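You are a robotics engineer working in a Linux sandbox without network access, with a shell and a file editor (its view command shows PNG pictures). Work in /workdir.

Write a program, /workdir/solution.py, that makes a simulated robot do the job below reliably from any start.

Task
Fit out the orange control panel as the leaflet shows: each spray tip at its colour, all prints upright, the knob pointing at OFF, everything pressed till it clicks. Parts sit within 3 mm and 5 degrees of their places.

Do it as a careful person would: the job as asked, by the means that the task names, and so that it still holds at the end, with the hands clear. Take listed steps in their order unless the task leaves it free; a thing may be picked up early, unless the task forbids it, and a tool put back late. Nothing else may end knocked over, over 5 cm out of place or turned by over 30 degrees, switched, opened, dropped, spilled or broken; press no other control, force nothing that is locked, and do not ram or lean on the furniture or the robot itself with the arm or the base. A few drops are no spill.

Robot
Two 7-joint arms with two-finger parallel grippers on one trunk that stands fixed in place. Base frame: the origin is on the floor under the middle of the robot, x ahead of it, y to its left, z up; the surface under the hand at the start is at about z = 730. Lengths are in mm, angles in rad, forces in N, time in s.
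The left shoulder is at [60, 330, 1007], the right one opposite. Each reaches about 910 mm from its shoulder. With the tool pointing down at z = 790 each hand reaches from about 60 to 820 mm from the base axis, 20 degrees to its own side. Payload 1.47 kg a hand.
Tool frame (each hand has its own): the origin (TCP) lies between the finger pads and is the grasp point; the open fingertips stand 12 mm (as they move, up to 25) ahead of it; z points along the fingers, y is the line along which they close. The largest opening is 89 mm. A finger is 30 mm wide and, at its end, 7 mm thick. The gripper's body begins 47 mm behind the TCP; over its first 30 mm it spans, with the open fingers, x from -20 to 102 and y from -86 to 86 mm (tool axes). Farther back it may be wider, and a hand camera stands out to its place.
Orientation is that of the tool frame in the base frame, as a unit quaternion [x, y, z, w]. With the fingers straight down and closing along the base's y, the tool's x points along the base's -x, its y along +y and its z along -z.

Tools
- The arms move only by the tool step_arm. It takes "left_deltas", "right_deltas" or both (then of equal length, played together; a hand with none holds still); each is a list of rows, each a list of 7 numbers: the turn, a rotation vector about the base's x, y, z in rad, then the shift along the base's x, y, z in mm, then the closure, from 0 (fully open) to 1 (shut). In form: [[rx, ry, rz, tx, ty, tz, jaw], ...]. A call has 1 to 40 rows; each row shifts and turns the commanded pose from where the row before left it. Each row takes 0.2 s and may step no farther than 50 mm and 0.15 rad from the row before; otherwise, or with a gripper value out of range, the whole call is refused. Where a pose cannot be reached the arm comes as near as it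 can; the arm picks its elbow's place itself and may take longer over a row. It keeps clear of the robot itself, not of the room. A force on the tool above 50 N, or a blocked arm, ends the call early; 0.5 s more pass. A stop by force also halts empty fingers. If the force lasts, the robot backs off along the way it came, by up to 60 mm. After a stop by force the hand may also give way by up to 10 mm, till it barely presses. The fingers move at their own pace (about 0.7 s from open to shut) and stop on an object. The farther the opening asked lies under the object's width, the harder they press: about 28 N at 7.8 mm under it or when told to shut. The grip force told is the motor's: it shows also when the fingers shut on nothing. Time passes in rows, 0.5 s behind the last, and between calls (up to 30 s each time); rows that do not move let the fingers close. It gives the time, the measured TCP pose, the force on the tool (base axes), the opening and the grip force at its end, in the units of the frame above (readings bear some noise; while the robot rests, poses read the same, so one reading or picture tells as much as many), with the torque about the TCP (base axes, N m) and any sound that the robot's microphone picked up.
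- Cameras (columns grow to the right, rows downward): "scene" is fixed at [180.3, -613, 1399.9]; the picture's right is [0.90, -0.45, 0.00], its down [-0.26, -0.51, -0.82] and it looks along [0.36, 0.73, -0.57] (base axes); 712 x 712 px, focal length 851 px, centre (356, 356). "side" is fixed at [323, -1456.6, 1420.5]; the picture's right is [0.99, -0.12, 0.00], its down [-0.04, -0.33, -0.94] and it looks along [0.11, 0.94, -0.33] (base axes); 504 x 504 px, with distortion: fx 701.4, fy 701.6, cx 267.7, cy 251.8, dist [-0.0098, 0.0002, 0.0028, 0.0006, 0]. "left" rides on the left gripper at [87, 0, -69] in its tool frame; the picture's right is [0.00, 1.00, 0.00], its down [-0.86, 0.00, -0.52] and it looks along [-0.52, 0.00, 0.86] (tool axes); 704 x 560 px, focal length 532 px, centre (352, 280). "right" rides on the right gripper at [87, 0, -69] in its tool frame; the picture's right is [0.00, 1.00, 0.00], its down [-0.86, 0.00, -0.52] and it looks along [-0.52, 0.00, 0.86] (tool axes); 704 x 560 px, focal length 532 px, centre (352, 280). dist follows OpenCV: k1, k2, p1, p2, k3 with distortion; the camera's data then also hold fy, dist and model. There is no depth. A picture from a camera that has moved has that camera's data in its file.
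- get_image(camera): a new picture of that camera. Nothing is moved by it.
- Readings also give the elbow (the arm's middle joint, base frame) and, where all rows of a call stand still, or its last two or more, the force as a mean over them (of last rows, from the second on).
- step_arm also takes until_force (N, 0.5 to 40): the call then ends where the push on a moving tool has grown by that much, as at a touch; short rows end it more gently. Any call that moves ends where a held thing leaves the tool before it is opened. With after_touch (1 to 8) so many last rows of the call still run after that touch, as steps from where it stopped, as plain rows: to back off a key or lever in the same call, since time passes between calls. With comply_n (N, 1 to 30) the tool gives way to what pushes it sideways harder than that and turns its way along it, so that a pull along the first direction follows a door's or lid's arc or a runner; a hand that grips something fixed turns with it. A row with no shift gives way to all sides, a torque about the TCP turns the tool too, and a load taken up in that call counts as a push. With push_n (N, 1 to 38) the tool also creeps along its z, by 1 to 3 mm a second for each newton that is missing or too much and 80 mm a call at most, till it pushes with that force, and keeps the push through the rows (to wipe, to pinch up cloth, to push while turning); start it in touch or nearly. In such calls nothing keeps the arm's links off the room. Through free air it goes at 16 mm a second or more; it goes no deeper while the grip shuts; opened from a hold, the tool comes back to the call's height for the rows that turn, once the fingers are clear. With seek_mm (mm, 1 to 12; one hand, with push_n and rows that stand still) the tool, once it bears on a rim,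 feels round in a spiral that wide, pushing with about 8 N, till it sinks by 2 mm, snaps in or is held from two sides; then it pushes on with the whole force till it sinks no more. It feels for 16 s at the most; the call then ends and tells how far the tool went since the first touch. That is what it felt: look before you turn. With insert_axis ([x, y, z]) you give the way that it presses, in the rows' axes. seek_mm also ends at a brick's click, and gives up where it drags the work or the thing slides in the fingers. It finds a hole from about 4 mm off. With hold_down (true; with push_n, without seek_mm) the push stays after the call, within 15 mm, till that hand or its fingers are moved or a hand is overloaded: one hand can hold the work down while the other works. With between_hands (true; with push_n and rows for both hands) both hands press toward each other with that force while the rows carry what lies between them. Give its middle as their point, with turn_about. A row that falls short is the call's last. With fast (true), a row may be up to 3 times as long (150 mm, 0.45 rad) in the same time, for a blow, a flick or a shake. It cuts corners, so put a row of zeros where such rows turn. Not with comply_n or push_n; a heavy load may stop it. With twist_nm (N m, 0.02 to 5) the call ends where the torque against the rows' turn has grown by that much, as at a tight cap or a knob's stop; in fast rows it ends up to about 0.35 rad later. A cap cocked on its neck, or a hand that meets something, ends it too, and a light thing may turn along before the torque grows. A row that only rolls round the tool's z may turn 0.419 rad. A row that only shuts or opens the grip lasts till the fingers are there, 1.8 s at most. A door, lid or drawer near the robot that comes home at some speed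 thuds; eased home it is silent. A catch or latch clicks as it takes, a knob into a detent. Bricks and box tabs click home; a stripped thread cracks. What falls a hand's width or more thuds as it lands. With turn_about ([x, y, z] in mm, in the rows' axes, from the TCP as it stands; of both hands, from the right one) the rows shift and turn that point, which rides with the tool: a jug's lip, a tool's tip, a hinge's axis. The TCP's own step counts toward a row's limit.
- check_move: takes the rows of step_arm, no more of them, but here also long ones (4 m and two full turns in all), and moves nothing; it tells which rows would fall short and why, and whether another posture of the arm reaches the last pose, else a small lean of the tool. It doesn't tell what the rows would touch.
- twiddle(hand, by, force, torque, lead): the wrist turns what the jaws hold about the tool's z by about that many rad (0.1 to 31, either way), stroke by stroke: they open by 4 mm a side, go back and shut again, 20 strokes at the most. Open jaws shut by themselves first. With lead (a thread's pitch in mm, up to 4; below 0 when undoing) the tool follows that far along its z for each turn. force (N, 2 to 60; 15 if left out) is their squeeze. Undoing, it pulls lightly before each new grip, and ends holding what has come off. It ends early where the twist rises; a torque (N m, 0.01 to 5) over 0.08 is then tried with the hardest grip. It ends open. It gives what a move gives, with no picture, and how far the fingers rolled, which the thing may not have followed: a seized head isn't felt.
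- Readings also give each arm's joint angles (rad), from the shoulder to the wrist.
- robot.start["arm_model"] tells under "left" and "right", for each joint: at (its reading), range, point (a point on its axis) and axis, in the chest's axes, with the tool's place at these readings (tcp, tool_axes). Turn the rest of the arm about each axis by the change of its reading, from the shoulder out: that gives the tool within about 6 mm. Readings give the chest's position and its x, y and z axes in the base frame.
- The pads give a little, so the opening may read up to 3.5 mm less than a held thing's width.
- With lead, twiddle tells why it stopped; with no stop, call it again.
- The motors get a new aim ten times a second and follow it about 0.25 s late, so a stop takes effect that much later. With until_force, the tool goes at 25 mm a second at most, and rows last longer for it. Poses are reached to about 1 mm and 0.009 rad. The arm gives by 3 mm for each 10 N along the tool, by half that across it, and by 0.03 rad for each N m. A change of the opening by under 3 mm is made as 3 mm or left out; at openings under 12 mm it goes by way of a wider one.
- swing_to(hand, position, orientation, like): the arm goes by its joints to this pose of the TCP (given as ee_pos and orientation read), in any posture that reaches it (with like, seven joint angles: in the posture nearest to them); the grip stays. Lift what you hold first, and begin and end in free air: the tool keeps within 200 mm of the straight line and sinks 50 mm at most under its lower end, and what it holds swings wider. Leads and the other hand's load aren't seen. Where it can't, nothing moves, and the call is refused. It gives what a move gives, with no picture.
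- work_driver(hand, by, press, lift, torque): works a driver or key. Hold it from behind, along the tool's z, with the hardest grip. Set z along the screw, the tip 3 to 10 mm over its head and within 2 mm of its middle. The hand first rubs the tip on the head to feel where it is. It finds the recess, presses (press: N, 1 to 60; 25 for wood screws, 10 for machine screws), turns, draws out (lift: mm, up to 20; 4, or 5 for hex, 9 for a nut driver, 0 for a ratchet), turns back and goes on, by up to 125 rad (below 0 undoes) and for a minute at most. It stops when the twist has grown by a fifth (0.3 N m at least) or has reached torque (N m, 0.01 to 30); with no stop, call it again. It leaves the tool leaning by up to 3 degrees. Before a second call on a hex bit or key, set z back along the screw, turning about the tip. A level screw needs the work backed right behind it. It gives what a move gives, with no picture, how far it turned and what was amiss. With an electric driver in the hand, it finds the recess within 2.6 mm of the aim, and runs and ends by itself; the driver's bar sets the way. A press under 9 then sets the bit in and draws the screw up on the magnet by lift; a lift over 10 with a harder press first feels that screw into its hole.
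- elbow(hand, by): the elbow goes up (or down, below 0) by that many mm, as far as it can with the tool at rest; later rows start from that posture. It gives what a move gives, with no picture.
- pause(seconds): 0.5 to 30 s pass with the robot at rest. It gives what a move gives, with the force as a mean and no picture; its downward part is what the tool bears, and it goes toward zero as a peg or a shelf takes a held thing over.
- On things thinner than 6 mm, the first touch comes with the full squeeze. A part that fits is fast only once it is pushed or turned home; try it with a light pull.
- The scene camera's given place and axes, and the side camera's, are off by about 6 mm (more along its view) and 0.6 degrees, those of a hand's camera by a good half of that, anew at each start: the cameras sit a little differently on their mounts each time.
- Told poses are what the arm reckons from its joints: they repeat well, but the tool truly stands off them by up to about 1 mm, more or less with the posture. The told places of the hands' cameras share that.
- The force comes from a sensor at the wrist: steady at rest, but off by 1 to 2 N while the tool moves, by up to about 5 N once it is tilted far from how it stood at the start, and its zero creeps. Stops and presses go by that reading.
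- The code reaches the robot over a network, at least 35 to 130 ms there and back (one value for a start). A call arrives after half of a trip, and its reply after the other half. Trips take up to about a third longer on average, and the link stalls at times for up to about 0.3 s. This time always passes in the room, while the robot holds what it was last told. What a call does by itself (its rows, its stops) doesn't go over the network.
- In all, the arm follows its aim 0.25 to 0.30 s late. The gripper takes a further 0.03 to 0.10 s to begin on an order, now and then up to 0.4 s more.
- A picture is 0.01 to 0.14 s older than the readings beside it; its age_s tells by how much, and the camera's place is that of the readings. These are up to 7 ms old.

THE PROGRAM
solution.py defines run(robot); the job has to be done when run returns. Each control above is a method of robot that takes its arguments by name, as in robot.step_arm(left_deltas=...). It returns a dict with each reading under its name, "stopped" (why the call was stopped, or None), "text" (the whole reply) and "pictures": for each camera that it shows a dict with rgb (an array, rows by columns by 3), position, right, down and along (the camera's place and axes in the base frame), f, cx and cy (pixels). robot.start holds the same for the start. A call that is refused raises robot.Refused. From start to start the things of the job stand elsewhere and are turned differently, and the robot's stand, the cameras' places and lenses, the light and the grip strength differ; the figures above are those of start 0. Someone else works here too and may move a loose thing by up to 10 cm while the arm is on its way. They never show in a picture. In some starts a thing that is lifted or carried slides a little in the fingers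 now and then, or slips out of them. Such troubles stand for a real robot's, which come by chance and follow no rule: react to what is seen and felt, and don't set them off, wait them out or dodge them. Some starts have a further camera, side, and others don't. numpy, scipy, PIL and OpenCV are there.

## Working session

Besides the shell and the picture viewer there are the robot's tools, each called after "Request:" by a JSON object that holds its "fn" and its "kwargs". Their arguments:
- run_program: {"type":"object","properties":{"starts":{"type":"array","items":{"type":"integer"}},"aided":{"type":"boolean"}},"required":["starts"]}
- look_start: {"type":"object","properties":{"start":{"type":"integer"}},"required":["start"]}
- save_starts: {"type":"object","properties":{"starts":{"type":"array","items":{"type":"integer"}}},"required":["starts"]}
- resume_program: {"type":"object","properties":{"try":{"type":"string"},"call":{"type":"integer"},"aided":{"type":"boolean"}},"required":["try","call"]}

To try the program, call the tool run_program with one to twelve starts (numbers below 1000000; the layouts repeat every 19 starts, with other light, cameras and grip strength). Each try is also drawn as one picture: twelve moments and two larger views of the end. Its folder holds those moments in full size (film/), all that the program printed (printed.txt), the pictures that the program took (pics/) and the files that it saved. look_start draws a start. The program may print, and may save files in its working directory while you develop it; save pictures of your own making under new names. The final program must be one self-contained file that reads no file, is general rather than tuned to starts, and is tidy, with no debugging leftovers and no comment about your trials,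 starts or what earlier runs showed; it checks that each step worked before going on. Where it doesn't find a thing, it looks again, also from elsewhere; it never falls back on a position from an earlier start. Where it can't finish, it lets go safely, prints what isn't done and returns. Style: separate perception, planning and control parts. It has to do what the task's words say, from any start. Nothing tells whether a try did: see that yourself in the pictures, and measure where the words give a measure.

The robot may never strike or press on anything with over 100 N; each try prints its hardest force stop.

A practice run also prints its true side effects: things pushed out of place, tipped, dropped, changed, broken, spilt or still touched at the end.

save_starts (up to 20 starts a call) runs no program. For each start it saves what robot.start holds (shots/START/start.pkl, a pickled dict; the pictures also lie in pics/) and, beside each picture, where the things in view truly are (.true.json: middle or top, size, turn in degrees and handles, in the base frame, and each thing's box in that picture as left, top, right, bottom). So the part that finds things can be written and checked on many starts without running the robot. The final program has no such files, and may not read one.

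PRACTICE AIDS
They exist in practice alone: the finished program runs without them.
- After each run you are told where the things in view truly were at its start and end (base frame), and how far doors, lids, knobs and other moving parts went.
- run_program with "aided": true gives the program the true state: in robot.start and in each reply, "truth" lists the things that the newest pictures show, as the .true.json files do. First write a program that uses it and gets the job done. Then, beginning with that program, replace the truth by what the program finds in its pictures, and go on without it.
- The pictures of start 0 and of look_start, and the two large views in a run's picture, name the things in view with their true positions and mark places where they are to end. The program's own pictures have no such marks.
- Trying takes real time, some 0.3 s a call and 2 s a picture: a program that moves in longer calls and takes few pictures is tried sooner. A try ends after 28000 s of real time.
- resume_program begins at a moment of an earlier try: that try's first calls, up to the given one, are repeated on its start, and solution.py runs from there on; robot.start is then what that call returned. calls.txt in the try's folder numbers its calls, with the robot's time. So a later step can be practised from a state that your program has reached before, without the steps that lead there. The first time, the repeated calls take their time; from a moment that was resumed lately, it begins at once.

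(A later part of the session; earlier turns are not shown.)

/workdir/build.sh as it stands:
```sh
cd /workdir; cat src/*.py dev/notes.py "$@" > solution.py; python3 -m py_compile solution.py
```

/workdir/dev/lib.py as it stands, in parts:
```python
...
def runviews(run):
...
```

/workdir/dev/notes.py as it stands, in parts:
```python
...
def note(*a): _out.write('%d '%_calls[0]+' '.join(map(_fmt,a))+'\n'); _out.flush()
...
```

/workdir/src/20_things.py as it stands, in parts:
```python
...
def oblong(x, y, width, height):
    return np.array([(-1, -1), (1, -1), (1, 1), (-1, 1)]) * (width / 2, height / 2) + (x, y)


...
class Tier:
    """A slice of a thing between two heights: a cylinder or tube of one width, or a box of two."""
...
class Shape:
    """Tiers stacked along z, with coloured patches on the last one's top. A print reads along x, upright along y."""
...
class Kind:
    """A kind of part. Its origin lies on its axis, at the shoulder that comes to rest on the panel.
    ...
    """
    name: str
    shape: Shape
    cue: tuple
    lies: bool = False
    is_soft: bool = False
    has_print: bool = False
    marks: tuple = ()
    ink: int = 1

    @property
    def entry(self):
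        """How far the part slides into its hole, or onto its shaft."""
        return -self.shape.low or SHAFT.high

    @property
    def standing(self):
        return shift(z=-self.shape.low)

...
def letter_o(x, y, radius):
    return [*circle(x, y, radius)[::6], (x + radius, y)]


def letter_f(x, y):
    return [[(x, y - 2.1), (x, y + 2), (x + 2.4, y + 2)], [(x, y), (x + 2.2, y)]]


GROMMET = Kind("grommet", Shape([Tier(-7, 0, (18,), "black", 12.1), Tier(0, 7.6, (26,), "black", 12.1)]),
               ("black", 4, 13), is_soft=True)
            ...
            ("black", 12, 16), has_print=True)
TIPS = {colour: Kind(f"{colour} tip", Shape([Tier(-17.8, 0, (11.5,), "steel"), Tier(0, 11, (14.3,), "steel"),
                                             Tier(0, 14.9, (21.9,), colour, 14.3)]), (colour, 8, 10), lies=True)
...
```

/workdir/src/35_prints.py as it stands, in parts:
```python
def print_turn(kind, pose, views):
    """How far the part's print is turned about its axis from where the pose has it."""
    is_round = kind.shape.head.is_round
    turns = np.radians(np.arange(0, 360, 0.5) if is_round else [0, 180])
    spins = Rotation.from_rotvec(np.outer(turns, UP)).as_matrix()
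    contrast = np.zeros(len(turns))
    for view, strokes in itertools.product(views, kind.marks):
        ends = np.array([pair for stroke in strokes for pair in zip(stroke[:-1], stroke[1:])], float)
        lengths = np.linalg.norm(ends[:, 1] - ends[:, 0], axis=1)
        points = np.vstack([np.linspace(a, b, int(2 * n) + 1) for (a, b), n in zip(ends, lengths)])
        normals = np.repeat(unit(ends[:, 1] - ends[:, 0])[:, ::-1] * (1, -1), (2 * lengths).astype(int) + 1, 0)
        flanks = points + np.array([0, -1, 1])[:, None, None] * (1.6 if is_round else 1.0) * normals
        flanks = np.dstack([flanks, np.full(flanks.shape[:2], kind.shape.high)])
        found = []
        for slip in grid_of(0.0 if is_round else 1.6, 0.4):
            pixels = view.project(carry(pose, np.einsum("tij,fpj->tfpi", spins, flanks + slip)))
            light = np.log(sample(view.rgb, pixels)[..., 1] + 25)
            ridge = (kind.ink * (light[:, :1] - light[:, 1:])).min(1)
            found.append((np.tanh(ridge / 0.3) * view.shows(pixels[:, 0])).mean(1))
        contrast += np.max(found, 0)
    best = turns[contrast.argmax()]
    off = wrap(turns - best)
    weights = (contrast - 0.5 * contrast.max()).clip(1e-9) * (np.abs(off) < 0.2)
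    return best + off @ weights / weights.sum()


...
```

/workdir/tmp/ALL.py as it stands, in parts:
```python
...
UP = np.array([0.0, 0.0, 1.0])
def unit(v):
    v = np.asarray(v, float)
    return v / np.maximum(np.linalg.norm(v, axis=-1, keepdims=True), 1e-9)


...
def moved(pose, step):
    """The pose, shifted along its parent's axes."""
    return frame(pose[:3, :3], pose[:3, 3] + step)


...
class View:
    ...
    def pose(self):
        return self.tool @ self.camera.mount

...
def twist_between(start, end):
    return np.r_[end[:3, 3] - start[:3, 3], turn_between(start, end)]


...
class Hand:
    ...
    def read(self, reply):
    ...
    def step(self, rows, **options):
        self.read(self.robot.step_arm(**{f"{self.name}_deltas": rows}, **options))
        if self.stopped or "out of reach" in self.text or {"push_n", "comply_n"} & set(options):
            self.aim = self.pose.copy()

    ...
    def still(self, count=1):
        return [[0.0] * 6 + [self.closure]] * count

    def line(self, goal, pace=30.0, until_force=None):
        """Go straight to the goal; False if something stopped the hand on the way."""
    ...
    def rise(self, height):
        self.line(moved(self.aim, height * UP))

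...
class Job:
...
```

```bash
cd /workdir; cat src/47_grasps.py dev/notes.py dev/lib.py; cat tmp/c4.py; ls runs
```

```text
@dataclass(eq=False)
class Grasp:
    """A way to put the fingers to a part: the tool's pose in the part's frame, and the opening there."""
    pose: np.ndarray
    width: float
    cost: float = 0.0
    gaps: tuple = (5.0, 2.5)
    is_rough: bool = False


def pinch(pitch, width, span, floors, cost, slide=0.0):
    """The grasp at a pitch whose pads cover most of the part's axis over the span, or None if it is too slight.

    `floors` are the surfaces that the fingertips keep off, each as (direction, distance from the part's origin).
    """
    tool = turn(y=np.radians(pitch)) @ TOOL_DOWN
    across, along = tool[:3, 0], tool[:3, 2]
    tips = grid_of(30, 0.5)[:, [0, 2, 1]]
    for direction, distance in floors:
        tips = tips[tips @ direction + 15 * abs(across @ direction) <= distance - 0.8]
    line = np.linspace(*span, 12)[:, None] * UP - tips[:, None]
    aside, depth = line @ across, -line @ along
    covered = np.minimum((13 - np.abs(aside)) / 5, (depth - 1.5) / 2.5).clip(0, 1).mean(1) * (span[1] - span[0])
    astray = np.abs(aside.mean(1) - slide) * (2.0 if slide else 0.15) + 0.1 * np.abs(depth.mean(1) - 7.5)
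    best = np.argmax(np.minimum(covered, 9) - astray)
    if covered[best] < 2.5:
        return None
    return Grasp(moved(tool, tips[best] - fingertip_reach(width) * along), width, cost + 1.5 / covered[best])


@cache
def grasps_of(kind):
    """Grasps on the part's head: from above, for turning it over, from the side, from below, and end to end."""
    shape, head = kind.shape, kind.shape.head
    top = (UP, shape.high)
    grasps = []
    for k in range(1 if head.is_round else 4):
        width, breadth = head.width[(k + 1) % len(head.width)], head.width[k % len(head.width)]
        level, tilted, turning = ((-UP, min(-shape.low, depth)) for depth in (2.0, 0.4 * kind.entry, 11.0))
        families = [(0, [level], 0.0, slide) for slide in (0, -7, 7)]
        families += [(pitch, [tilted], 0.05, 0) for pitch in (12, -12, 24, -24, 36, -33, 48)]
        families += [(180 + pitch, [top], 0.0, 0) for pitch in (0, 20, -20)]
        for sign in (1, -1):
            side = (np.array([-sign, 0, 0]), breadth / 2)
            families += [(sign * pitch, [side, turning], 0.2, 0) for pitch in (35, 45, 55)]
            families += [(sign * pitch, [side, top], 0.2, 0) for pitch in (125, 135, 145)]
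            families += [(sign * pitch, [side], 0.0, slide) for pitch in (90, 70, 110) for slide in (0, -7, 7)]
            families += [(sign * 90, [side], 0.1, sign * slide) for slide in (11, 14)]
        for pitch, floors, cost, slide in families:
            grasp = pinch(pitch, width, (head.low, head.high), floors, cost + 0.02 * abs(slide), slide)
            if grasp:
                grasps.append(replace(grasp, pose=turn(z=k * np.pi / 2) @ grasp.pose))
    return grasps + cornerwise_grasps(shape)


def cornerwise_grasps(shape):
    """Grasps by the ends or corners of a round part that lies too close to something for a grasp on its head."""
    grasps = []
    for yaw in np.radians([angle for angle in np.arange(0, 360, 7.5) if angle % 180 and shape.head.is_round]):
        tool = turn(y=-np.pi / 2) @ turn(z=yaw) @ TOOL_DOWN
        x, y, _ = carry(inverse(tool), shape.rim_points).T
        touches = np.array([x[y > y.max() - 0.2].mean(), x[y < y.min() + 0.2].mean()])
        width = np.ptp(y)
        skew = np.arctan2(np.ptp(touches), width)
        if skew < 0.45 and np.ptp(touches) < 16:
            for slide in np.linspace(-1, 1, 5) * (12 - np.ptp(touches) / 2):
                pose = tool @ shift(touches.mean() + slide, y.max() - width / 2, 6.5 - fingertip_reach(width))
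                cost = 0.7 + 0.4 * (abs(np.cos(yaw)) > 0.1) + skew + 0.04 * abs(slide)
                grasps.append(Grasp(pose, width, cost, (4.0, 2.5), is_rough=True))
    return grasps


@cache
def presses_of(kind):
    """Ways to set the fingertips on a part's head: flat, or with their lower edge. They straddle a bore or a paddle."""
    head = kind.shape.head
    raised = kind is ROCKER
    height = head.high if raised else kind.shape.high
    presses = []
    for k, pitch in itertools.product(range(1 if head.is_round else 4), (0, 12, -12, 24, -24, 36, -33, 48)):
        opening = kind.shape.tiers[-1].width[(k + 1) % 2] + 3.0 if raised else 9.0 if head.bore and pitch else 0.0
        edge = shift(15 * np.sign(pitch), 0, -fingertip_reach(opening))
        pose = turn(z=k * np.pi / 2) @ shift(z=height + 0.5) @ turn(y=np.radians(pitch)) @ TOOL_DOWN @ edge
        presses.append(Grasp(pose, opening, 0.2 * (pitch != 0), (0.0,)))
    return presses


def solids_of(shape, pose):
    return [Solid(pose @ shift(z=(tier.low + tier.high) / 2),
                  (tier.width[0] / 2, tier.width[-1] / 2, (tier.high - tier.low) / 2), tier.is_round)
            for tier in shape.tiers]


@dataclass
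class Hold:
    """A hand at a part: its grasp, the tool's pose, the arm's posture high over that, and the opening to come with."""
    hand: str
    grasp: Grasp
    spin: float
    tool: np.ndarray
    posture: np.ndarray
    opening: float
    cost: float


@dataclass
class Transfer:
    """A part is taken with one hold and left at a pose with another."""
    take: Hold
    leave: Hold
    pose: np.ndarray
    cost: float


class PartPlanner:
    """Finds how a part gets to its seat, by way of free places on the table where one grasp can't do it."""

    LIFT = 110.0
    SPINS = np.radians(np.arange(0, 360, 15))

    def __init__(self, arms, bench, part=None):
        self.arms, self.bench = arms, bench
        self.solids = bench.solids(but=part)

    def candidates(self, kind, pose, grasps):
        spins = self.SPINS if kind.shape.head.is_round else self.SPINS[:1]
        spun = np.array([pose @ turn(z=spin) for spin in spins])
        for grasp in grasps:
            tools = spun @ grasp.pose
            usable = (tools[:, 2, 2] < -np.cos(1.06)) & (np.abs(tools[:, 2, 1]) < 0.2)
            if usable.any():
                tools = tools[usable]
                low = spread(tools, gripper_points(grasp.width)[0])[..., 2].min(1)
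                rise = (TABLE_Z + 0.7 - low).clip(0)
                tools[:, 2, 3] += rise
                yield grasp, spins[usable][rise < 3], tools[rise < 3]

    def room_for(self, tools, opening):
        """The cost of the tight spots round the hand at each pose; inf where it doesn't fit."""
        fingers, rest = (spread(tools, points) for points in gripper_points(opening))
        solids = [*self.solids, self.bench.clutter]
        tight, beside = (clearance(fingers + rise * UP, [*solids, self.bench.room], 5) for rise in (1.4, 5.0))
        around = np.minimum(self.bench.room.distance(rest), rest[..., 2] - TABLE_Z).min(1)
        around = np.minimum(around, clearance(rest, solids, 20))
        cost = 0.6 * (1 - beside / 5).clip(0) + 0.5 * (1 - around / 20).clip(0)
        return np.where((tight > 1.2) & (around > 5), cost, np.inf)

    def holds(self, kind, pose, grasps=None, tilt_cost=0.3):
        """Every way for a hand to be at a part that has this pose."""
        fitting = []
        for grasp, spins, tools in self.candidates(kind, pose, grasps or grasps_of(kind)):
            if len(tools):
                costs = np.array([self.room_for(tools, grasp.width + 2 * gap) + 0.15 * (grasp.gaps[0] - gap)
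                                  for gap in grasp.gaps])
                tilts = np.arccos(-tools[:, 2, 2].clip(-1, 1)) * np.where(tools[:, 2, 0] < 0, 1.4, 1.0)
                fitting += [(grasp, spin, tool, grasp.width + 2 * grasp.gaps[column.argmin()], column.min() + tilt_cost * tilt ** 2)
                            for spin, tool, column, tilt in zip(spins, tools, costs.T, tilts) if np.isfinite(column.min())]
        if not fitting:
            return []
        tools = np.array([entry[2] for entry in fitting])
        high, middle = (np.array([moved(tool, share * self.LIFT * UP) for tool in tools]) for share in (1, 0.5))
        holds = []
        for name, arm in self.arms.items():
            postures, found = arm.postures(high, leads=[middle, tools])
            strain = arm.strain(postures)
            holds += [Hold(name, grasp, spin, tool, postures[i], opening, cost + strain[i])
                      for i, (grasp, spin, tool, opening, cost) in enumerate(fitting) if found[i]]
        return holds

    @staticmethod
    def best_transfer(kind, takes, leaves, pose):
        """The cheapest pair of holds with one hand and one grasp; a print also keeps its turn in the hand."""
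        def key(hold):
            return hold.hand, hold.grasp, hold.spin * kind.has_print
        cheapest = {key(hold): hold for hold in sorted(leaves, key=lambda hold: -hold.cost)}
        transfers = [Transfer(take, cheapest[key(take)], pose, 1 + take.grasp.cost + take.cost + cheapest[key(take)].cost)
                     for take in takes if key(take) in cheapest]
        return min(transfers, key=lambda transfer: transfer.cost, default=None)

    def free_places(self, count=2):
        """Clear spots on the table in front, where both hands reach well."""
        spots = np.array([(x, y, TABLE_Z) for x in range(320, 530, 15) for y in range(-140, 330, 15)], float)
        room = clearance(spots[:, None] + 10 * UP, [*self.solids, self.bench.clutter], 100)
        merit = np.minimum(room, 70) - 0.08 * np.linalg.norm(spots[:, :2] - (420, 60), axis=1)
        places = []
        for _ in range(count):
            places.append(spots[merit.argmax()])
            merit[np.linalg.norm(spots - places[-1], axis=1) < 90] = -np.inf
        return places

    def stopovers(self, kind, pose):
        """Poses on the table at which the part may be taken anew."""
        upright = pose[2, 2] > 0.7
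        rests = [(kind.standing, 6 if kind.has_print else 1)] + [(rest, 8) for rest in kind.lying if not upright]
        return [moved(turn(z=yaw) @ rest, spot) for spot in self.free_places() for rest, turns in rests
                for yaw in np.arange(turns) * 2 * np.pi / turns]

    def route(self, kind, pose, at_seat, seat):
        """The cheapest chain of transfers from the pose to the seat, where the holds `at_seat` fit; None if none."""
        stops = self.stopovers(kind, pose)
        first = self.holds(kind, pose)
        grasps = [grasp for grasp in grasps_of(kind) if not grasp.is_rough or any(hold.grasp is grasp for hold in first)]
        holds_at = cache(lambda k: self.holds(kind, stops[k], grasps) if k >= 0 else first)
        best, best_cost = None, np.inf
        frontier, visited = [(0.0, -1, [])], set()
        while frontier:
            frontier.sort(key=lambda entry: entry[0])
            cost, here, chain = frontier.pop(0)
            if here in visited or cost + 1.3 >= best_cost:
                continue
            visited.add(here)
            if not kind.has_print or (stops[here] if chain else pose)[2, 2] > 0.9:
                last = self.best_transfer(kind, holds_at(here), at_seat, seat)
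                if last and cost + last.cost < best_cost:
                    best, best_cost = chain + [last], cost + last.cost
            if cost + 2.6 < best_cost and holds_at(here):
                for k in set(range(len(stops))) - visited:
                    step = self.best_transfer(kind, holds_at(here), holds_at(k), stops[k])
                    if step:
                        frontier.append((cost + step.cost, k, chain + [step]))
        return best



import pickle as _pk
def _fmt(x):
    if isinstance(x,np.ndarray):
        if x.shape==(6,): return '[%.1f %.1f %.1f|%.1f %.1f %.1f]'%(*x[:3],*np.degrees(x[3:]))
        return '['+' '.join('%.1f'%v for v in x.ravel())+']'
    if isinstance(x,(float,np.floating)): return '%.2f'%x
    return str(x).replace('np.float64','')
_calls=[0]; _out=open('notes.txt','w')
def note(*a): _out.write('%d '%_calls[0]+' '.join(map(_fmt,a))+'\n'); _out.flush()
def pitch_of(g):
    if g.is_rough: return 'E%d'%round(np.degrees(np.arccos(abs(g.pose[2,1]))))
    return int(round(np.degrees(np.arctan2(g.pose[2,0],-g.pose[2,2]))))
class _Counting:
    def __init__(s,r): s._r=r
    def __getattr__(s,n):
        f=getattr(s._r,n)
        if n in('start','Refused'): return f
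        def g(**k):
            _calls[0]+=1; r=f(**k)
            if r.get('heard'): note('HEARD',r['heard'])
            if r.get('stopped') and 'as was asked' not in r['stopped']: note('STOPPED',r['stopped'][:200])
            return r
        return g
_run=run
def run(robot):
    import traceback
    try: _run(_Counting(robot))
    except Exception: note(traceback.format_exc()[-900:]); print('CRASH')

import os as _os
_KN={k.name:k for k in KINDS}
def _save(job):
    b=job.bench
    if not _os.path.exists('clutter.npz'): np.savez_compressed('clutter.npz',g=np.float16(np.minimum(b.clutter.gaps,101)))
    _pk.dump(dict(wall=b.room.wall_y,leaf=b.room.leaflets,panel=b.panel,rack=b.rack,loose=[(p.kind.name,p.pose,p.score) for p in b.loose],
      seats=[(s.kind.name,s.filled,s.home) for s in b.seats],cams={n:(h.camera.mount,h.camera.tint,h.closure) for n,h in job.hands.items()}),open('state%d.pkl'%_calls[0],'wb'))
_nm=Job.next_move
def _next(self,*a): _save(self); return _nm(self,*a)
Job.next_move=_next
def _resume(d,c):
    def do(job):
        S=_pk.load(open(f'/workdir/runs/{d}/state{c}.pkl','rb')); b=job.bench; _calls[0]=c
        b.room.wall_y,b.room.leaflets,b.panel,b.rack=S['wall'],S['leaf'],S['panel'],S['rack']
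        b.loose=[Sighting(_KN[n],p,s) for n,p,s in S['loose']]
        job.scout.steps=leaflet_steps([n.split()[0] for n,_,_ in S['seats'][-5:]]); b.seats=sum(job.scout.steps,[])
        for s,(n,f,h) in zip(b.seats,S['seats']): s.filled,s.home=f,h
        for n,h in job.hands.items(): h.camera.mount,h.camera.tint,h.closure=S['cams'][n]
        b.clutter=Clutter.__new__(Clutter); b.clutter.gaps=np.float32(np.load(f'/workdir/runs/{d}/clutter.npz')['g'])
        job.work()
    Job.do=do
_look=Hand.look
def _look2(self):
    v=_look(self); open('views.pkl','ab').write(_pk.dumps((_calls[0],self.name,v.tool,v.opening,self.camera.mount.copy(),self.camera.tint.copy()))); return v
Hand.look=_look2
import pickle,sys,glob,time,os,json
_src=''.join(open(f).read() for f in sorted(glob.glob('/workdir/src/*.py')))
exec(compile(_src,'ALL','exec'))
open('/workdir/tmp/ALL.py','w').write(_src)
np.set_printoptions(precision=2,suppress=True,linewidth=170)
def rundir(s):
    return sorted(d for d in glob.glob(f'/workdir/runs/0*_start{s}') if os.path.exists(d+'/log.pkl') and int(d.split('/')[-1][:3])>=8)[0]
def loadlog(s): return pickle.load(open(rundir(s)+'/log.pkl','rb'))
def told(pic):
    return frame(Rotation.from_matrix(np.array([pic['right'],pic['down'],pic['along']]).T).as_matrix(),pic['position'])
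def tr(D,name): return [t for t in D['truth'] if name in t['name']]
def kind_of(t):
    for k in KINDS:
        if all(w in t['name'] for w in k.name.split()) and t['name']!='control panel': return k
def mounts(): return pickle.load(open('/workdir/tmp/mounts.pkl','rb'))
def loadviews(s,tags=('survey',),calibrated=True):
    D=loadlog(s); cams={h:Camera() for h in ('left','right')}
    if calibrated:
        C=mounts()
        for h in cams: cams[h].mount=C[s,h][0]
    V=[View(l['pic'],l['pose'],l['opening'],cams[l['hand']]) for l in D['log'] if l['tag'] in tags]
    for c in cams.values(): learn_tint(c,[v for v in V if v.camera is c])
    return D,V,cams
def show(m): return np.ascontiguousarray(m[::-1,::-1])
KN={k.name:k for k in KINDS}
def loadbench(s):
    f=f'/workdir/tmp/bench{s}.pkl'
    P,R,wall,leaf,S=pickle.load(open(f'/workdir/tmp/scene{s}.pkl','rb'))
    TR=pickle.load(open('/workdir/tmp/truth.pkl','rb'))
    b=Bench(Room(wall,leaf),P,R)
    for n,p in TR[s][1:]:
        c=[Sighting(KN[n],q,sc) for m,q,sc in S if m==n and np.linalg.norm(middle_of(Sighting(KN[n],q,0))-middle_of(Sighting(KN[n],p,0)))<7]
        x=c[0] if c else Sighting(KN[n],p,0)
        if KN[n].has_print: x.pose=p
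        b.loose.append(x)
    b.clutter=Clutter.__new__(Clutter)
    if not os.path.exists(f):
        D,V,cams=loadviews(s,('survey','panel'))
        pickle.dump(np.float16(Clutter(V,b.things(),(b.room.distance(MAP_POINTS)>8)&(MAP_POINTS[...,0]>250)).gaps),open(f,'wb'))
    b.clutter.gaps=np.float32(pickle.load(open(f,'rb')))
    st=pickle.load(open(f'/workdir/shots/{s}/start.pkl','rb'))
    arms={h:ArmPlanner(Kinematics(st['arm_model'][h],np.array(st['chest position'],float)),b.room) for h in ('left','right')}
    for a,o in (('left','right'),('right','left')): arms[a].parked_arm=arms[o].outline(arms[o].rest_posture)
    return b,arms
def pitch_of(g):
    z=g.pose[:3,2]
    if g.is_rough: return 'E%d'%round(np.degrees(np.arccos(abs(g.pose[2,1]))))
    return int(round(np.degrees(np.arctan2(g.pose[2,0],-g.pose[2,2]))))
def runviews(run):
    d=glob.glob(f'/workdir/runs/{run}*')[0]; out={}
    files={int(os.path.basename(f).split('_')[0]):f for f in glob.glob(d+'/pics/*.png') if not os.path.basename(f).startswith('000')}
    f=open(d+'/views.pkl','rb'); recs=[]
    while True:
        try: recs.append(pickle.load(f))
        except EOFError: break
    for (c,h,tool,op,mount,tint),k in zip(recs,sorted(files)):
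        out[c]=(files[k],tool,op,Camera(mount,tint))
    def get(c):
        f,tool,op,cam=out[c]; j=json.load(open(f[:-4]+'.json')); j['rgb']=cv2.imread(f)[:,:,::-1].copy()
        return View(j,tool,op,cam)
    get.calls=sorted(out); get.dir=d
    return get
def state(run,c):
    d=glob.glob(f'/workdir/runs/{run}*')[0]
    cs=sorted(int(os.path.basename(f)[5:-4]) for f in glob.glob(d+'/state*.pkl')); return pickle.load(open(d+'/state%d.pkl'%max(x for x in cs if x<=c),'rb'))
def crop(v,things=(),centre=None,r=110,out=440,gamma=.6,label=''):
    c=v.project(np.asarray(centre if centre is not None else things[0][1][:3,3],float)); k=out/(2*r)
    M=np.array([[k,0,out/2-k*(c[0]-.5)-.5],[0,k,out/2-k*(c[1]-.5)-.5]])
    im=cv2.warpAffine((255*(v.rgb/255).clip(0,1)**gamma).astype(np.uint8)[...,::-1].copy(),M,(out,out),flags=cv2.INTER_CUBIC)
    for sh,p in things:
        for u in v.edges_of(sh,p)[1]: cv2.circle(im,tuple(np.int32((u-c)*k+out/2)),0,(0,255,0),-1)
    cv2.putText(im,str(label),(5,18),0,.55,(255,255,0),1)
    return im
def sheet(tiles,n=4,f='/workdir/tmp/m1.jpg'):
    tiles=list(tiles)
    while len(tiles)%n: tiles.append(0*tiles[0])
    cv2.imwrite(f,np.vstack([np.hstack(tiles[i:i+n]) for i in range(0,len(tiles),n)]),[1,90])
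exec(open('dev/lib.py').read())
for s in map(int,sys.argv[1:]):
    b,arms=loadbench(s); steps=leaflet_steps(TIP_COLOURS); b.seats=sum(steps,[]); t=time.time(); out=[]
    for step in steps:
        todo=list(step)
        while todo:
            for seat in todo:
                k=seat.kind; goal=b.panel@seat.local
                at=PartPlanner(arms,b).holds(k,moved(goal,0.4*k.entry*UP),tilt_cost=0.8); best=None
                for part in [p for p in b.loose if p.kind is k]:
                    r=PartPlanner(arms,b,part).route(k,part.pose,at,goal)
                    if r: best=r,part; break
                if best: break
            if not best: out.append('FAIL '+str([(x.kind.name,) for x in todo])+f' at={len(at)}'); break
            r,part=best; b.loose.remove(part); seat.filled=True; todo.remove(seat)
            pr=PartPlanner(arms,b,seat).holds(k,goal,presses_of(k)); pr=min(pr,key=lambda h:h.cost+h.grasp.cost,default=None)
            out.append(k.name[:3]+':'+'>'.join(f'{x.take.hand[0]}{pitch_of(x.take.grasp)}' for x in r)+'(%.1f)'%sum(x.cost for x in r)+('' if pr and pitch_of(pr.grasp)==0 else f'p{pitch_of(pr.grasp) if pr else "NONE"}'))
    print(s,' '.join(out),'%.0fs'%(time.time()-t),flush=True)
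002_start0
003_start0
004_start0
005_start0
006_start0
007_start15
008_start15
009_start0
009_start1
009_start10
009_start11
009_start2
009_start3
009_start4
009_start5
009_start6
009_start7
009_start8
009_start9
010_start12
010_start13
010_start14
010_start16
010_start17
010_start18
011_start16
012_start16
013_start0
014_start0
015_start0
```

View /workdir/start0/pics/000_scene.png

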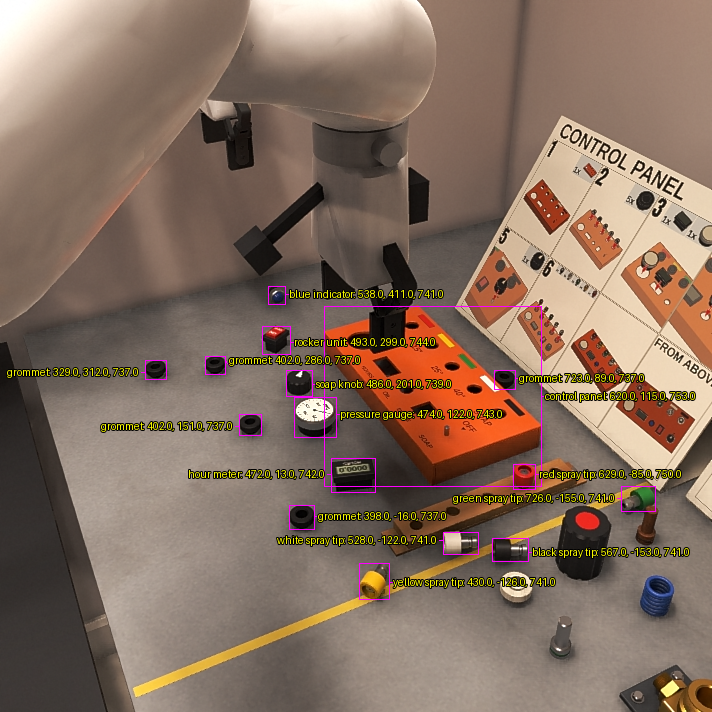

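```bash
cd /workdir; ls runs/015_start0 | head -30; sed -n 1,75p runs/015_start0/notes.txt | cut -c1-220; tail -20 runs/015_start0/notes.txt | cut -c1-200
```

```text
calls.txt
clutter.npz
film
film.png
notes.txt
pics
printed.txt
solution.py
state120.pkl
state174.pkl
state234.pkl
state294.pkl
state351.pkl
state409.pkl
state414.pkl
state471.pkl
state529.pkl
state555.pkl
state612.pkl
state63.pkl
views.pkl
63 == grommet [398.4 -16.2 737.1] [('left', 0, (1.3))]
68 seen 0.57 [-0.6 -0.4 -0.1|0.1 -0.3 -1.5]
71 seen 0.30 [0.0 -0.1 -0.2|0.1 0.0 -0.7]
80 grip 19.10 26 12.20 [-0.4 -0.1 -0.1] [0.1 -0.3 0.3|-0.0 0.0 0.1]
84 in hand 0.47 [-0.7 -0.4 0.0|-0.0 -0.7 -0.1] 19.10
84 panel 0.82 [-0.2 0.7 -0.2|-0.0 -0.0 -0.1]
87 in hand 0.52 [-0.2 -0.0 0.2|0.0 -0.2 -0.0] 19.10
87 panel 0.72 [-0.2 -0.1 -0.0|-0.0 0.0 0.0]
90 in hand 0.48 [-0.1 0.1 0.0|-0.0 -0.2 -0.0] 25.50
90 panel 0.66 [-0.1 0.1 0.1|0.0 -0.0 -0.0]
99 hover [0.1 0.1 8.6|0.1 -0.2 0.1]
100 touch [0.2 -0.3 4.1|0.1 -0.1 0.1] [-0.8 -0.2 -0.1] True
101 push [0.7 -0.0 4.1|0.0 -0.6 0.1] [-0.5 -0.2 -0.3] []
107 top [0.2 -0.4 1.8|0.2 0.2 -0.0] [-0.4 -0.2 0.2] []
108    1.80 [-0.1 -0.6 1.8] []
109    1.80 [-1.2 -0.3 3.8] []
110    1.80 [-1.6 0.1 5.3] []
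111    1.70 [-1.7 -0.3 7.7] []
112    1.70 [-2.9 -0.1 9.4] []
113    1.70 [-3.7 0.0 11.0] []
114    1.60 [-4.6 0.2 12.6] []
115    1.60 [-5.5 0.4 14.5] []
116    1.60 [-4.5 0.4 15.1] []
117    1.50 [-5.5 1.1 17.8] []
118    1.50 [-6.8 0.5 19.5] []
119 HEARD snap
119    0.50 [-6.3 1.4 19.5] ['snap']
120 == grommet [401.8 286.1 737.2] [('left', 0, (1.4))]
124 seen 0.57 [-0.0 -0.1 -0.1|-0.1 -0.1 -1.2]
127 seen 0.62 [-0.2 0.0 -0.2|0.0 0.0 -0.1]
132 grip 19.60 26 10.00 [-0.4 -0.2 -0.1] [-0.2 0.0 -0.2|0.1 0.0 0.5]
136 in hand 0.43 [-0.3 -0.1 0.0|-0.0 -0.2 -0.0] 19.60
136 panel 0.80 [2.5 0.2 -0.1|-0.0 -0.0 -0.4]
139 in hand 0.45 [0.0 0.0 0.1|-0.0 -0.1 0.0] 19.60
139 panel 0.63 [-0.3 0.0 0.0|-0.0 0.0 0.0]
142 in hand 0.47 [-0.2 -0.2 0.1|-0.0 -0.1 0.0] 26.00
142 panel 0.56 [-0.1 0.3 0.2|-0.0 -0.1 -0.1]
151 hover [-0.0 0.1 8.8|0.2 0.1 -0.1]
152 touch [0.1 -0.2 1.7|0.2 0.1 -0.1] [-0.6 0.0 1.8] False
153 push [0.1 -0.2 1.7|0.2 0.2 -0.1] [-0.7 0.2 0.8] ['snap']
159 top [0.3 -0.3 1.6|-0.0 0.1 -0.0] [-0.5 -0.2 0.1] []
160    1.60 [-0.4 -0.1 1.8] []
161    1.60 [0.1 -0.4 3.0] []
162    1.60 [-0.9 -0.2 5.7] []
163    1.50 [-1.8 0.2 7.4] []
164    1.50 [-2.6 0.5 9.0] []
165    1.50 [-3.7 0.6 10.7] []
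166    1.50 [-4.8 0.9 12.1] []
167    1.40 [-3.5 0.6 12.7] []
168    1.40 [-5.2 1.0 15.8] []
169    1.40 [-6.3 1.3 17.3] []
170    1.20 [-4.1 0.9 17.5] []
171    1.20 [-3.6 1.2 18.4] []
172    1.10 [-4.4 1.3 20.1] []
173 HEARD snap
173    0.50 [-6.8 2.2 22.8] ['snap']
174 == grommet [329.5 311.7 737.1] [('left', 12, (1.5))]
178 seen 0.63 [-0.3 0.3 -0.1|0.0 -0.2 0.6]
181 seen 0.52 [-0.0 -0.5 -0.2|0.0 -0.0 -0.1]
192 grip 19.60 26 11.00 [-0.7 -0.1 -0.4] [0.2 0.9 0.2|-0.1 0.1 -0.0]
196 in hand 0.40 [-0.0 -0.1 0.1|-0.0 -0.6 0.0] 19.60
196 panel 0.78 [1.7 -0.6 -0.0|0.0 0.0 -0.3]
199 in hand 0.44 [-0.1 0.0 0.1|-0.0 0.1 0.1] 19.60
199 panel 0.70 [0.2 -0.0 0.2|-0.0 0.1 -0.0]
202 in hand 0.45 [-0.2 -0.0 0.1|-0.0 -0.1 0.1] 19.60
202 panel 0.69 [0.1 -0.1 0.2|-0.0 0.1 0.0]
211 hover [0.5 0.1 8.5|0.1 0.0 0.0]
212 touch [0.9 -0.3 1.3|0.1 -0.1 -0.0] [-1.0 0.1 1.5] False
213 push [1.1 -0.3 1.2|-0.1 -0.2 -0.0] [-2.3 0.5 7.2] ['snap']
219 top [0.1 -0.2 1.3|-0.0 -0.1 -0.0] [-0.5 0.0 0.1] []
220    1.20 [-0.6 0.0 1.8] []
221    1.20 [0.1 -0.4 3.0] []
222    1.20 [-1.7 0.6 4.9] []
223    1.10 [-2.1 0.6 7.4] []
224    1.10 [-2.9 0.8 8.9] []
619 seen 0.16 [0.1 0.4 -0.1|0.0 -0.0 1.3]
619 Traceback (most recent call last):
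  File "solution.py", line 1779, in run
    try: _run(_Counting(robot))
         ~~~~^^^^^^^^^^^^^^^^^^
  File "solution.py", line 1751, in run
    Job(robot).do()
    ~~~~~~~~~~~~~^^
  File "solution.py", line 1741, in do
    self.work()
    ~~~~~~~~~^^
  File "solution.py", line 1745, in work
    self.fit(step)
    ~~~~~~~~^^^^^^
  File "solution.py", line 1728, in fit
    held = self.take(part, route[0].take)
  File "solution.py", line 1629, in take
    raise Setback(f"the {part.kind.name} isn't where it was")
<run_path>.Setback: the knob isn't where it was
```

```bash
cd /workdir; sed -n 100,112p runs/015_start0/calls.txt | cut -c1-200; cat > dev/exp.py <<'EOF'

def _do(job):
    hand=job.hands['left']; hand.closure=1.0
    p0=hand.pose.copy(); note('start',hand.pose[:3,3],hand.force,hand.opening)
    for f in (8,16,26):
        hand.step(hand.still(3), push_n=f, comply_n=1.5, insert_axis=[0,0,-1])
        note(f,twist_between(p0,hand.pose),hand.force,hand.sounds,hand.text[:300])
    hand.rise(60)
Job.do=_do
EOF
sh build.sh dev/exp.py
```

```text
100 175.0 s step_arm
101 177.3 s step_arm
102 178.5 s step_arm
103 180.1 s step_arm
104 181.6 s step_arm
105 182.4 s swing_to
106 187.2 s step_arm
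107 190.0 s step_arm
108 191.0 s step_arm
109 192.0 s step_arm
110 192.9 s step_arm
111 193.9 s step_arm
112 194.9 s step_arm
```

Request:
{"fn": "resume_program", "kwargs": {"try": "015_start0", "call": 107}}

```text
start 0: the program ran to its end; ended at 195 s after 4 calls; force stops 0; side effects: none; picture: runs/016_start0/film.png
truly, at the start (base frame, mm): control panel middle [620.0, 115.0, 753.0], turned -90.0 degrees; grommet middle [398.0, -16.0, 737.0], turned 142.0 degrees; red spray tip middle [629.0, -85.0, 750.0], turned -90.0 degrees; grommet middle [402.0, 286.0, 737.0], turned -139.0 degrees; yellow spray tip middle [430.0, -126.0, 741.0], turned 36.0 degrees; grommet middle [723.0, 89.0, 737.0], turned -174.0 degrees; green spray tip middle [726.0, -155.0, 741.0], turned -180.0 degrees; grommet middle [402.0, 151.0, 737.0], turned 76.0 degrees; white spray tip middle [528.0, -122.0, 741.0], turned -113.0 degrees; grommet middle [329.0, 312.0, 737.0], turned 113.0 degrees; black spray tip middle [567.0, -153.0, 741.0], turned 63.0 degrees; pressure gauge middle [474.0, 122.0, 743.0], turned 89.0 degrees; hour meter middle [472.0, 13.0, 742.0], turned 162.0 degrees; blue indicator middle [538.0, 411.0, 741.0], turned 89.0 degrees; rocker unit middle [493.0, 299.0, 744.0], turned 122.0 degrees; soap knob middle [486.0, 201.0, 739.0], turned -45.0 degrees
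truly, at the end (base frame, mm): control panel middle [621.0, 115.0, 753.0], turned -90.0 degrees; grommet middle [662.0, 219.0, 765.0], turned -23.0 degrees; red spray tip middle [629.0, -85.0, 750.0], turned -90.0 degrees; grommet middle [402.0, 286.0, 737.0], turned -139.0 degrees; yellow spray tip middle [430.0, -126.0, 741.0], turned 36.0 degrees; grommet middle [723.0, 89.0, 737.0], turned -174.0 degrees; green spray tip middle [726.0, -155.0, 741.0], turned -180.0 degrees; grommet middle [402.0, 151.0, 737.0], turned 76.0 degrees; white spray tip middle [528.0, -122.0, 741.0], turned -113.0 degrees; grommet middle [329.0, 312.0, 737.0], turned 113.0 degrees; black spray tip middle [567.0, -153.0, 741.0], turned 63.0 degrees; pressure gauge middle [474.0, 122.0, 743.0], turned 89.0 degrees; hour meter middle [472.0, 13.0, 742.0], turned 162.0 degrees; blue indicator middle [538.0, 411.0, 741.0], turned 89.0 degrees; rocker unit middle [493.0, 299.0, 744.0], turned 122.0 degrees; soap knob middle [486.0, 201.0, 739.0], turned -45.0 degrees
```

```bash
cd /workdir; cat runs/016_start0/notes.txt
```

```text
0 start [659.4 219.0 798.1] [-0.4 -0.2 0.2] 0.00
1 8 [0.7 0.0 -0.5|0.0 -0.2 -0.0] [-2.8 0.1 6.5] [] time: 191.2
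left_ee_pos: [660.1, 219.0, 797.6]
left_orientation: [0.991, 0.132, 0.001, -0.001]
left_wrist_force: [-3.6, 0.2, 8.7]
left_mean force: [-2.77, 0.06, 6.51]
left_torque: [0.05, 0.03, 0.01]
left_opening: 0.0
left_gripper_force: 21.9
left_joint angles: [0.192, 0.665, -0.012, 1.604, 0.007, 0.
2 16 [0.8 -0.1 -0.6|-0.0 -0.7 -0.0] [-3.9 0.3 13.1] [] time: 192.4
left_ee_pos: [660.2, 218.9, 797.5]
left_orientation: [0.991, 0.132, 0.005, 0.0]
left_wrist_force: [-3.4, 0.4, 14.5]
left_mean force: [-3.85, 0.26, 13.08]
left_torque: [0.08, 0.03, 0.02]
left_opening: 0.0
left_gripper_force: 21.9
left_joint angles: [0.194, 0.661, -0.012, 1.613, 0.007, 0.8
3 HEARD snap
3 26 [0.8 0.1 -1.5|-0.3 -0.3 0.0] [-6.0 0.8 22.0] ['snap'] time: 193.6
left_ee_pos: [660.2, 219.1, 796.6]
left_orientation: [0.991, 0.132, 0.001, 0.002]
left_wrist_force: [-5.8, 0.7, 24.5]
left_mean force: [-5.98, 0.76, 21.99]
left_torque: [0.07, 0.13, 0.02]
left_opening: 0.0
left_gripper_force: 21.8
left_joint angles: [0.188, 0.667, -0.009, 1.606, 0.01, 0.
```

```bash
cd /workdir; cat > dev/exp.py <<'EOF'

def _do(job):
    hand=job.hands['left']; hand.closure=1.0
    p0=hand.pose.copy(); note('start',hand.pose[:3,3],hand.force,hand.opening)
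    back=unit((hand.kin.shoulder-hand.pose[:3,3])*(1,1,0))
    for f in (10,20,28,34):
        hand.step(hand.still(3), push_n=f, insert_axis=unit(0.2*back-UP).tolist())
        note(f,twist_between(p0,hand.pose),hand.force,hand.sounds)
    hand.line(moved(hand.aim,10*UP)); note(twist_between(p0,hand.pose),hand.force,hand.sounds)
    hand.rise(60)
Job.do=_do
EOF
sh build.sh dev/exp.py
```

```text
(no output)
```

Request:
{"fn": "resume_program", "kwargs": {"try": "015_start0", "call": 107}}

```text
start 0: the program ran to its end; ended at 197 s after 6 calls; force stops 0; side effects: none; picture: runs/017_start0/film.png
truly, at the start (base frame, mm): control panel middle [620.0, 115.0, 753.0], turned -90.0 degrees; grommet middle [398.0, -16.0, 737.0], turned 142.0 degrees; red spray tip middle [629.0, -85.0, 750.0], turned -90.0 degrees; grommet middle [402.0, 286.0, 737.0], turned -139.0 degrees; yellow spray tip middle [430.0, -126.0, 741.0], turned 36.0 degrees; grommet middle [723.0, 89.0, 737.0], turned -174.0 degrees; green spray tip middle [726.0, -155.0, 741.0], turned -180.0 degrees; grommet middle [402.0, 151.0, 737.0], turned 76.0 degrees; white spray tip middle [528.0, -122.0, 741.0], turned -113.0 degrees; grommet middle [329.0, 312.0, 737.0], turned 113.0 degrees; black spray tip middle [567.0, -153.0, 741.0], turned 63.0 degrees; pressure gauge middle [474.0, 122.0, 743.0], turned 89.0 degrees; hour meter middle [472.0, 13.0, 742.0], turned 162.0 degrees; blue indicator middle [538.0, 411.0, 741.0], turned 89.0 degrees; rocker unit middle [493.0, 299.0, 744.0], turned 122.0 degrees; soap knob middle [486.0, 201.0, 739.0], turned -45.0 degrees
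truly, at the end (base frame, mm): control panel middle [621.0, 115.0, 753.0], turned -90.0 degrees; grommet middle [661.0, 219.0, 765.0], turned -23.0 degrees; red spray tip middle [629.0, -85.0, 750.0], turned -90.0 degrees; grommet middle [402.0, 286.0, 737.0], turned -139.0 degrees; yellow spray tip middle [430.0, -126.0, 741.0], turned 36.0 degrees; grommet middle [723.0, 89.0, 737.0], turned -174.0 degrees; green spray tip middle [726.0, -155.0, 741.0], turned -180.0 degrees; grommet middle [402.0, 151.0, 737.0], turned 76.0 degrees; white spray tip middle [528.0, -122.0, 741.0], turned -113.0 degrees; grommet middle [329.0, 312.0, 737.0], turned 113.0 degrees; black spray tip middle [567.0, -153.0, 741.0], turned 63.0 degrees; pressure gauge middle [474.0, 122.0, 743.0], turned 89.0 degrees; hour meter middle [472.0, 13.0, 742.0], turned 162.0 degrees; blue indicator middle [538.0, 411.0, 741.0], turned 89.0 degrees; rocker unit middle [493.0, 299.0, 744.0], turned 122.0 degrees; soap knob middle [486.0, 201.0, 739.0], turned -45.0 degrees
```

```bash
cd /workdir; cat runs/017_start0/notes.txt
```

```text
0 start [659.4 219.0 798.1] [-0.4 -0.2 0.2] 0.00
1 10 [0.2 0.0 -0.1|-0.1 -0.5 -0.0] [-2.1 -0.3 7.8] []
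2 20 [0.1 0.0 -0.4|-0.1 -0.8 -0.0] [-5.0 0.6 17.7] []
3 HEARD snap
3 28 [0.1 0.3 -1.5|-0.2 -0.8 -0.0] [-8.3 1.2 26.9] ['snap']
4 34 [0.4 0.3 -1.5|-0.3 -1.0 -0.1] [-10.7 1.4 34.4] ['snap']
5 [0.3 0.3 -1.4|-0.2 -1.1 -0.1] [-0.9 0.3 20.3] ['snap']
```

```bash
cd /workdir; python3 - <<'EOF'
import re
f='src/20_things.py'; s=open(f).read()
a=s.index('GROMMET = Kind('); b=s.index('TIPS = {')
new='''def dial_marks():
    """The gauge's needle, which rests at its first tick, and its ticks."""
    ways = [np.array([np.cos(angle), np.sin(angle)]) for angle in np.radians(np.linspace(225, -45, 21))]
    return [[3 * ways[0], 17 * ways[0]]], [[(19.3 if k % 5 else 17.5) * way, 21.3 * way] for k, way in enumerate(ways)]


GROMMET = Kind("grommet", Shape([Tier(-7, 0, (18,), "black", 12.1), Tier(0, 7.6, (26,), "black", 12.1)]),
               ("black", 4, 13), is_soft=True)
GAUGE = Kind("gauge", Shape([Tier(-16, 0, (42,), "black"), Tier(0, 10.7, (48.8,), "steel", 44.6),
                             Tier(0, 9.1, (44.6,), "white")]), ("white", 10, 23),
             has_print=True, marks=dial_marks(), ink=-1)
METER = Kind("meter", Shape([Tier(-16, 0, (40, 20), "black"), Tier(0, 8.7, (45.8, 25.8), "black")],
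                            [("display", oblong(0, 2.5, 36.3, 11.3))]), ("display", 9, 13), has_print=True)
ROCKER = Kind("rocker", Shape([Tier(-16, 0, (18, 26), "black"), Tier(0, 7.7, (23.8, 31.8), "black"),
                               Tier(7.7, 10.5, (16, 24), "red")]), ("red", 10, 11), has_print=True,
              marks=([letter_o(-2.7, 5.8, 2.2), [(1.2, 3.3), (1.2, 8.3), (4.8, 3.3), (4.8, 8.3)]],
                     [letter_o(-3.7, -6.9, 1.9), *letter_f(-0.3, -6.9), *letter_f(3.4, -6.9)]))
INDICATOR = Kind("indicator", Shape([Tier(-12, 0, (15.8,), "black"), Tier(0, 8.5, (22,), "steel"),
                                     Tier(8.5, 11.5, (16.4,), "blue")]), ("blue", 10, 6), lies=True, dome=3.3)
KNOB = Kind("knob", Shape([Tier(0, 18.1, (31.3,), "black")], [("white", np.array([(-4, 0), (4, 0), (0, 15.0)]))]),
            ("black", 12, 16), has_print=True)
'''
s=s[:a]+new+s[b:]
s=s.replace("    ink: int = 1\n","    ink: int = 1\n    dome: float = 0.0\n")
open(f,'w').write(s)
f='src/35_prints.py'; s=open(f).read()
s=s.replace("np.full(flanks.shape[:2], kind.shape.high)","np.full(flanks.shape[:2], kind.shape.tiers[-1].high)")
open(f,'w').write(s)
EOF
grep -n "gauge\|knob\|== " runs/015_start0/notes.txt | cut -c1-150; sed -n '/== gauge/,/== rocker/p' runs/015_start0/notes.txt | head -24| cut -c1-150
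cat > tmp/d1.py <<'EOF'
exec(open('dev/lib.py').read())
get=runviews('015'); print(get.calls)
EOF
python3 tmp/d1.py
```

```text
1:63 == grommet [398.4 -16.2 737.1] [('left', 0, (1.3))]
28:120 == grommet [401.8 286.1 737.2] [('left', 0, (1.4))]
57:174 == grommet [329.5 311.7 737.1] [('left', 12, (1.5))]
86:234 == grommet [401.6 150.6 737.2] [('left', 0, (1.3))]
116:294 == grommet [723.4 89.2 736.9] [('left', 12, (1.6))]
146:351 == meter [472.2 12.8 746.3] [('left', 0, (1.2))]
172:409 == gauge [473.6 121.9 744.8] [('left', 0, (1.2))]
174:414 == gauge [473.8 122.9 745.0] [('left', 0, (1.2))]
200:471 == rocker [492.9 299.2 746.3] [('left', 12, (1.4))]
224:529 == indicator [537.9 411.5 741.1] [('left', -35, (2.2)), ('left', 0, (1.3))]
230:555 == indicator [334.1 54.9 744.0] [('left', 0, (1.3))]
265:612 == knob [485.6 201.3 730.1] [('left', 0, (1.1))]
285:<run_path>.Setback: the knob isn't where it was
409 == gauge [473.6 121.9 744.8] [('left', 0, (1.2))]
413 seen 0.81 [0.1 1.0 0.2|-2.0 3.2 88.3]
414 == gauge [473.8 122.9 745.0] [('left', 0, (1.2))]
418 seen 0.69 [-0.1 -0.6 0.1|-0.6 -0.7 -3.5]
421 seen 0.64 [0.3 -0.0 -0.0|0.3 -0.6 -1.2]
431 grip 49.20 49.60 25.80 [-0.5 -0.1 0.3] [0.3 0.1 -0.6|-0.1 0.3 -0.3]
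435 in hand 0.54 [-1.2 0.3 0.3|-0.3 -0.7 3.5] 49.20
435 panel 0.68 [2.0 -0.5 0.1|-0.0 0.0 0.0]
438 in hand 0.50 [0.0 0.0 -0.1|-0.2 0.2 0.2] 49.20
438 panel 0.53 [0.3 0.3 -0.0|-0.0 0.0 0.0]
441 in hand 0.51 [0.1 0.0 -0.0|-0.1 -0.1 -0.2] 49.20
441 panel 0.51 [-0.1 -0.2 0.1|0.0 -0.0 0.0]
450 hover [-0.1 -0.2 17.8|-0.2 0.3 0.1]
451 touch [-0.7 -0.2 12.1|-0.2 0.3 0.1] [-0.7 0.0 -0.9] True
452 push [0.8 -0.2 2.1|-0.3 0.0 -0.1] [-2.2 0.8 4.9] ['snap']
459 top [0.4 0.3 1.5|-0.1 0.1 -0.0] [-0.4 0.1 -0.2] []
460    1.50 [-0.4 0.1 1.8] []
461    1.40 [-1.4 0.2 4.0] []
462    1.40 [-2.3 0.5 5.6] []
463    1.40 [-2.5 0.4 8.5] []
464    1.30 [-3.4 0.5 10.2] []
465    1.30 [-4.4 0.8 12.1] []
466    1.30 [-5.4 1.0 13.8] []
467    1.00 [-5.6 1.1 15.3] []
[6, 9, 12, 15, 18, 21, 26, 29, 32, 35, 38, 41, 44, 47, 50, 53, 56, 60, 63, 68, 71, 84, 87, 90, 124, 127, 136, 139, 142, 178, 181, 196, 199, 202, 238, 241, 253, 256, 259, 298, 301, 314, 317, 320, 355, 358, 369, 372, 375, 413, 418, 421, 435, 438, 441, 475, 478, 492, 495, 498, 534, 537, 551, 560, 563, 575, 578, 581, 616, 619]
```

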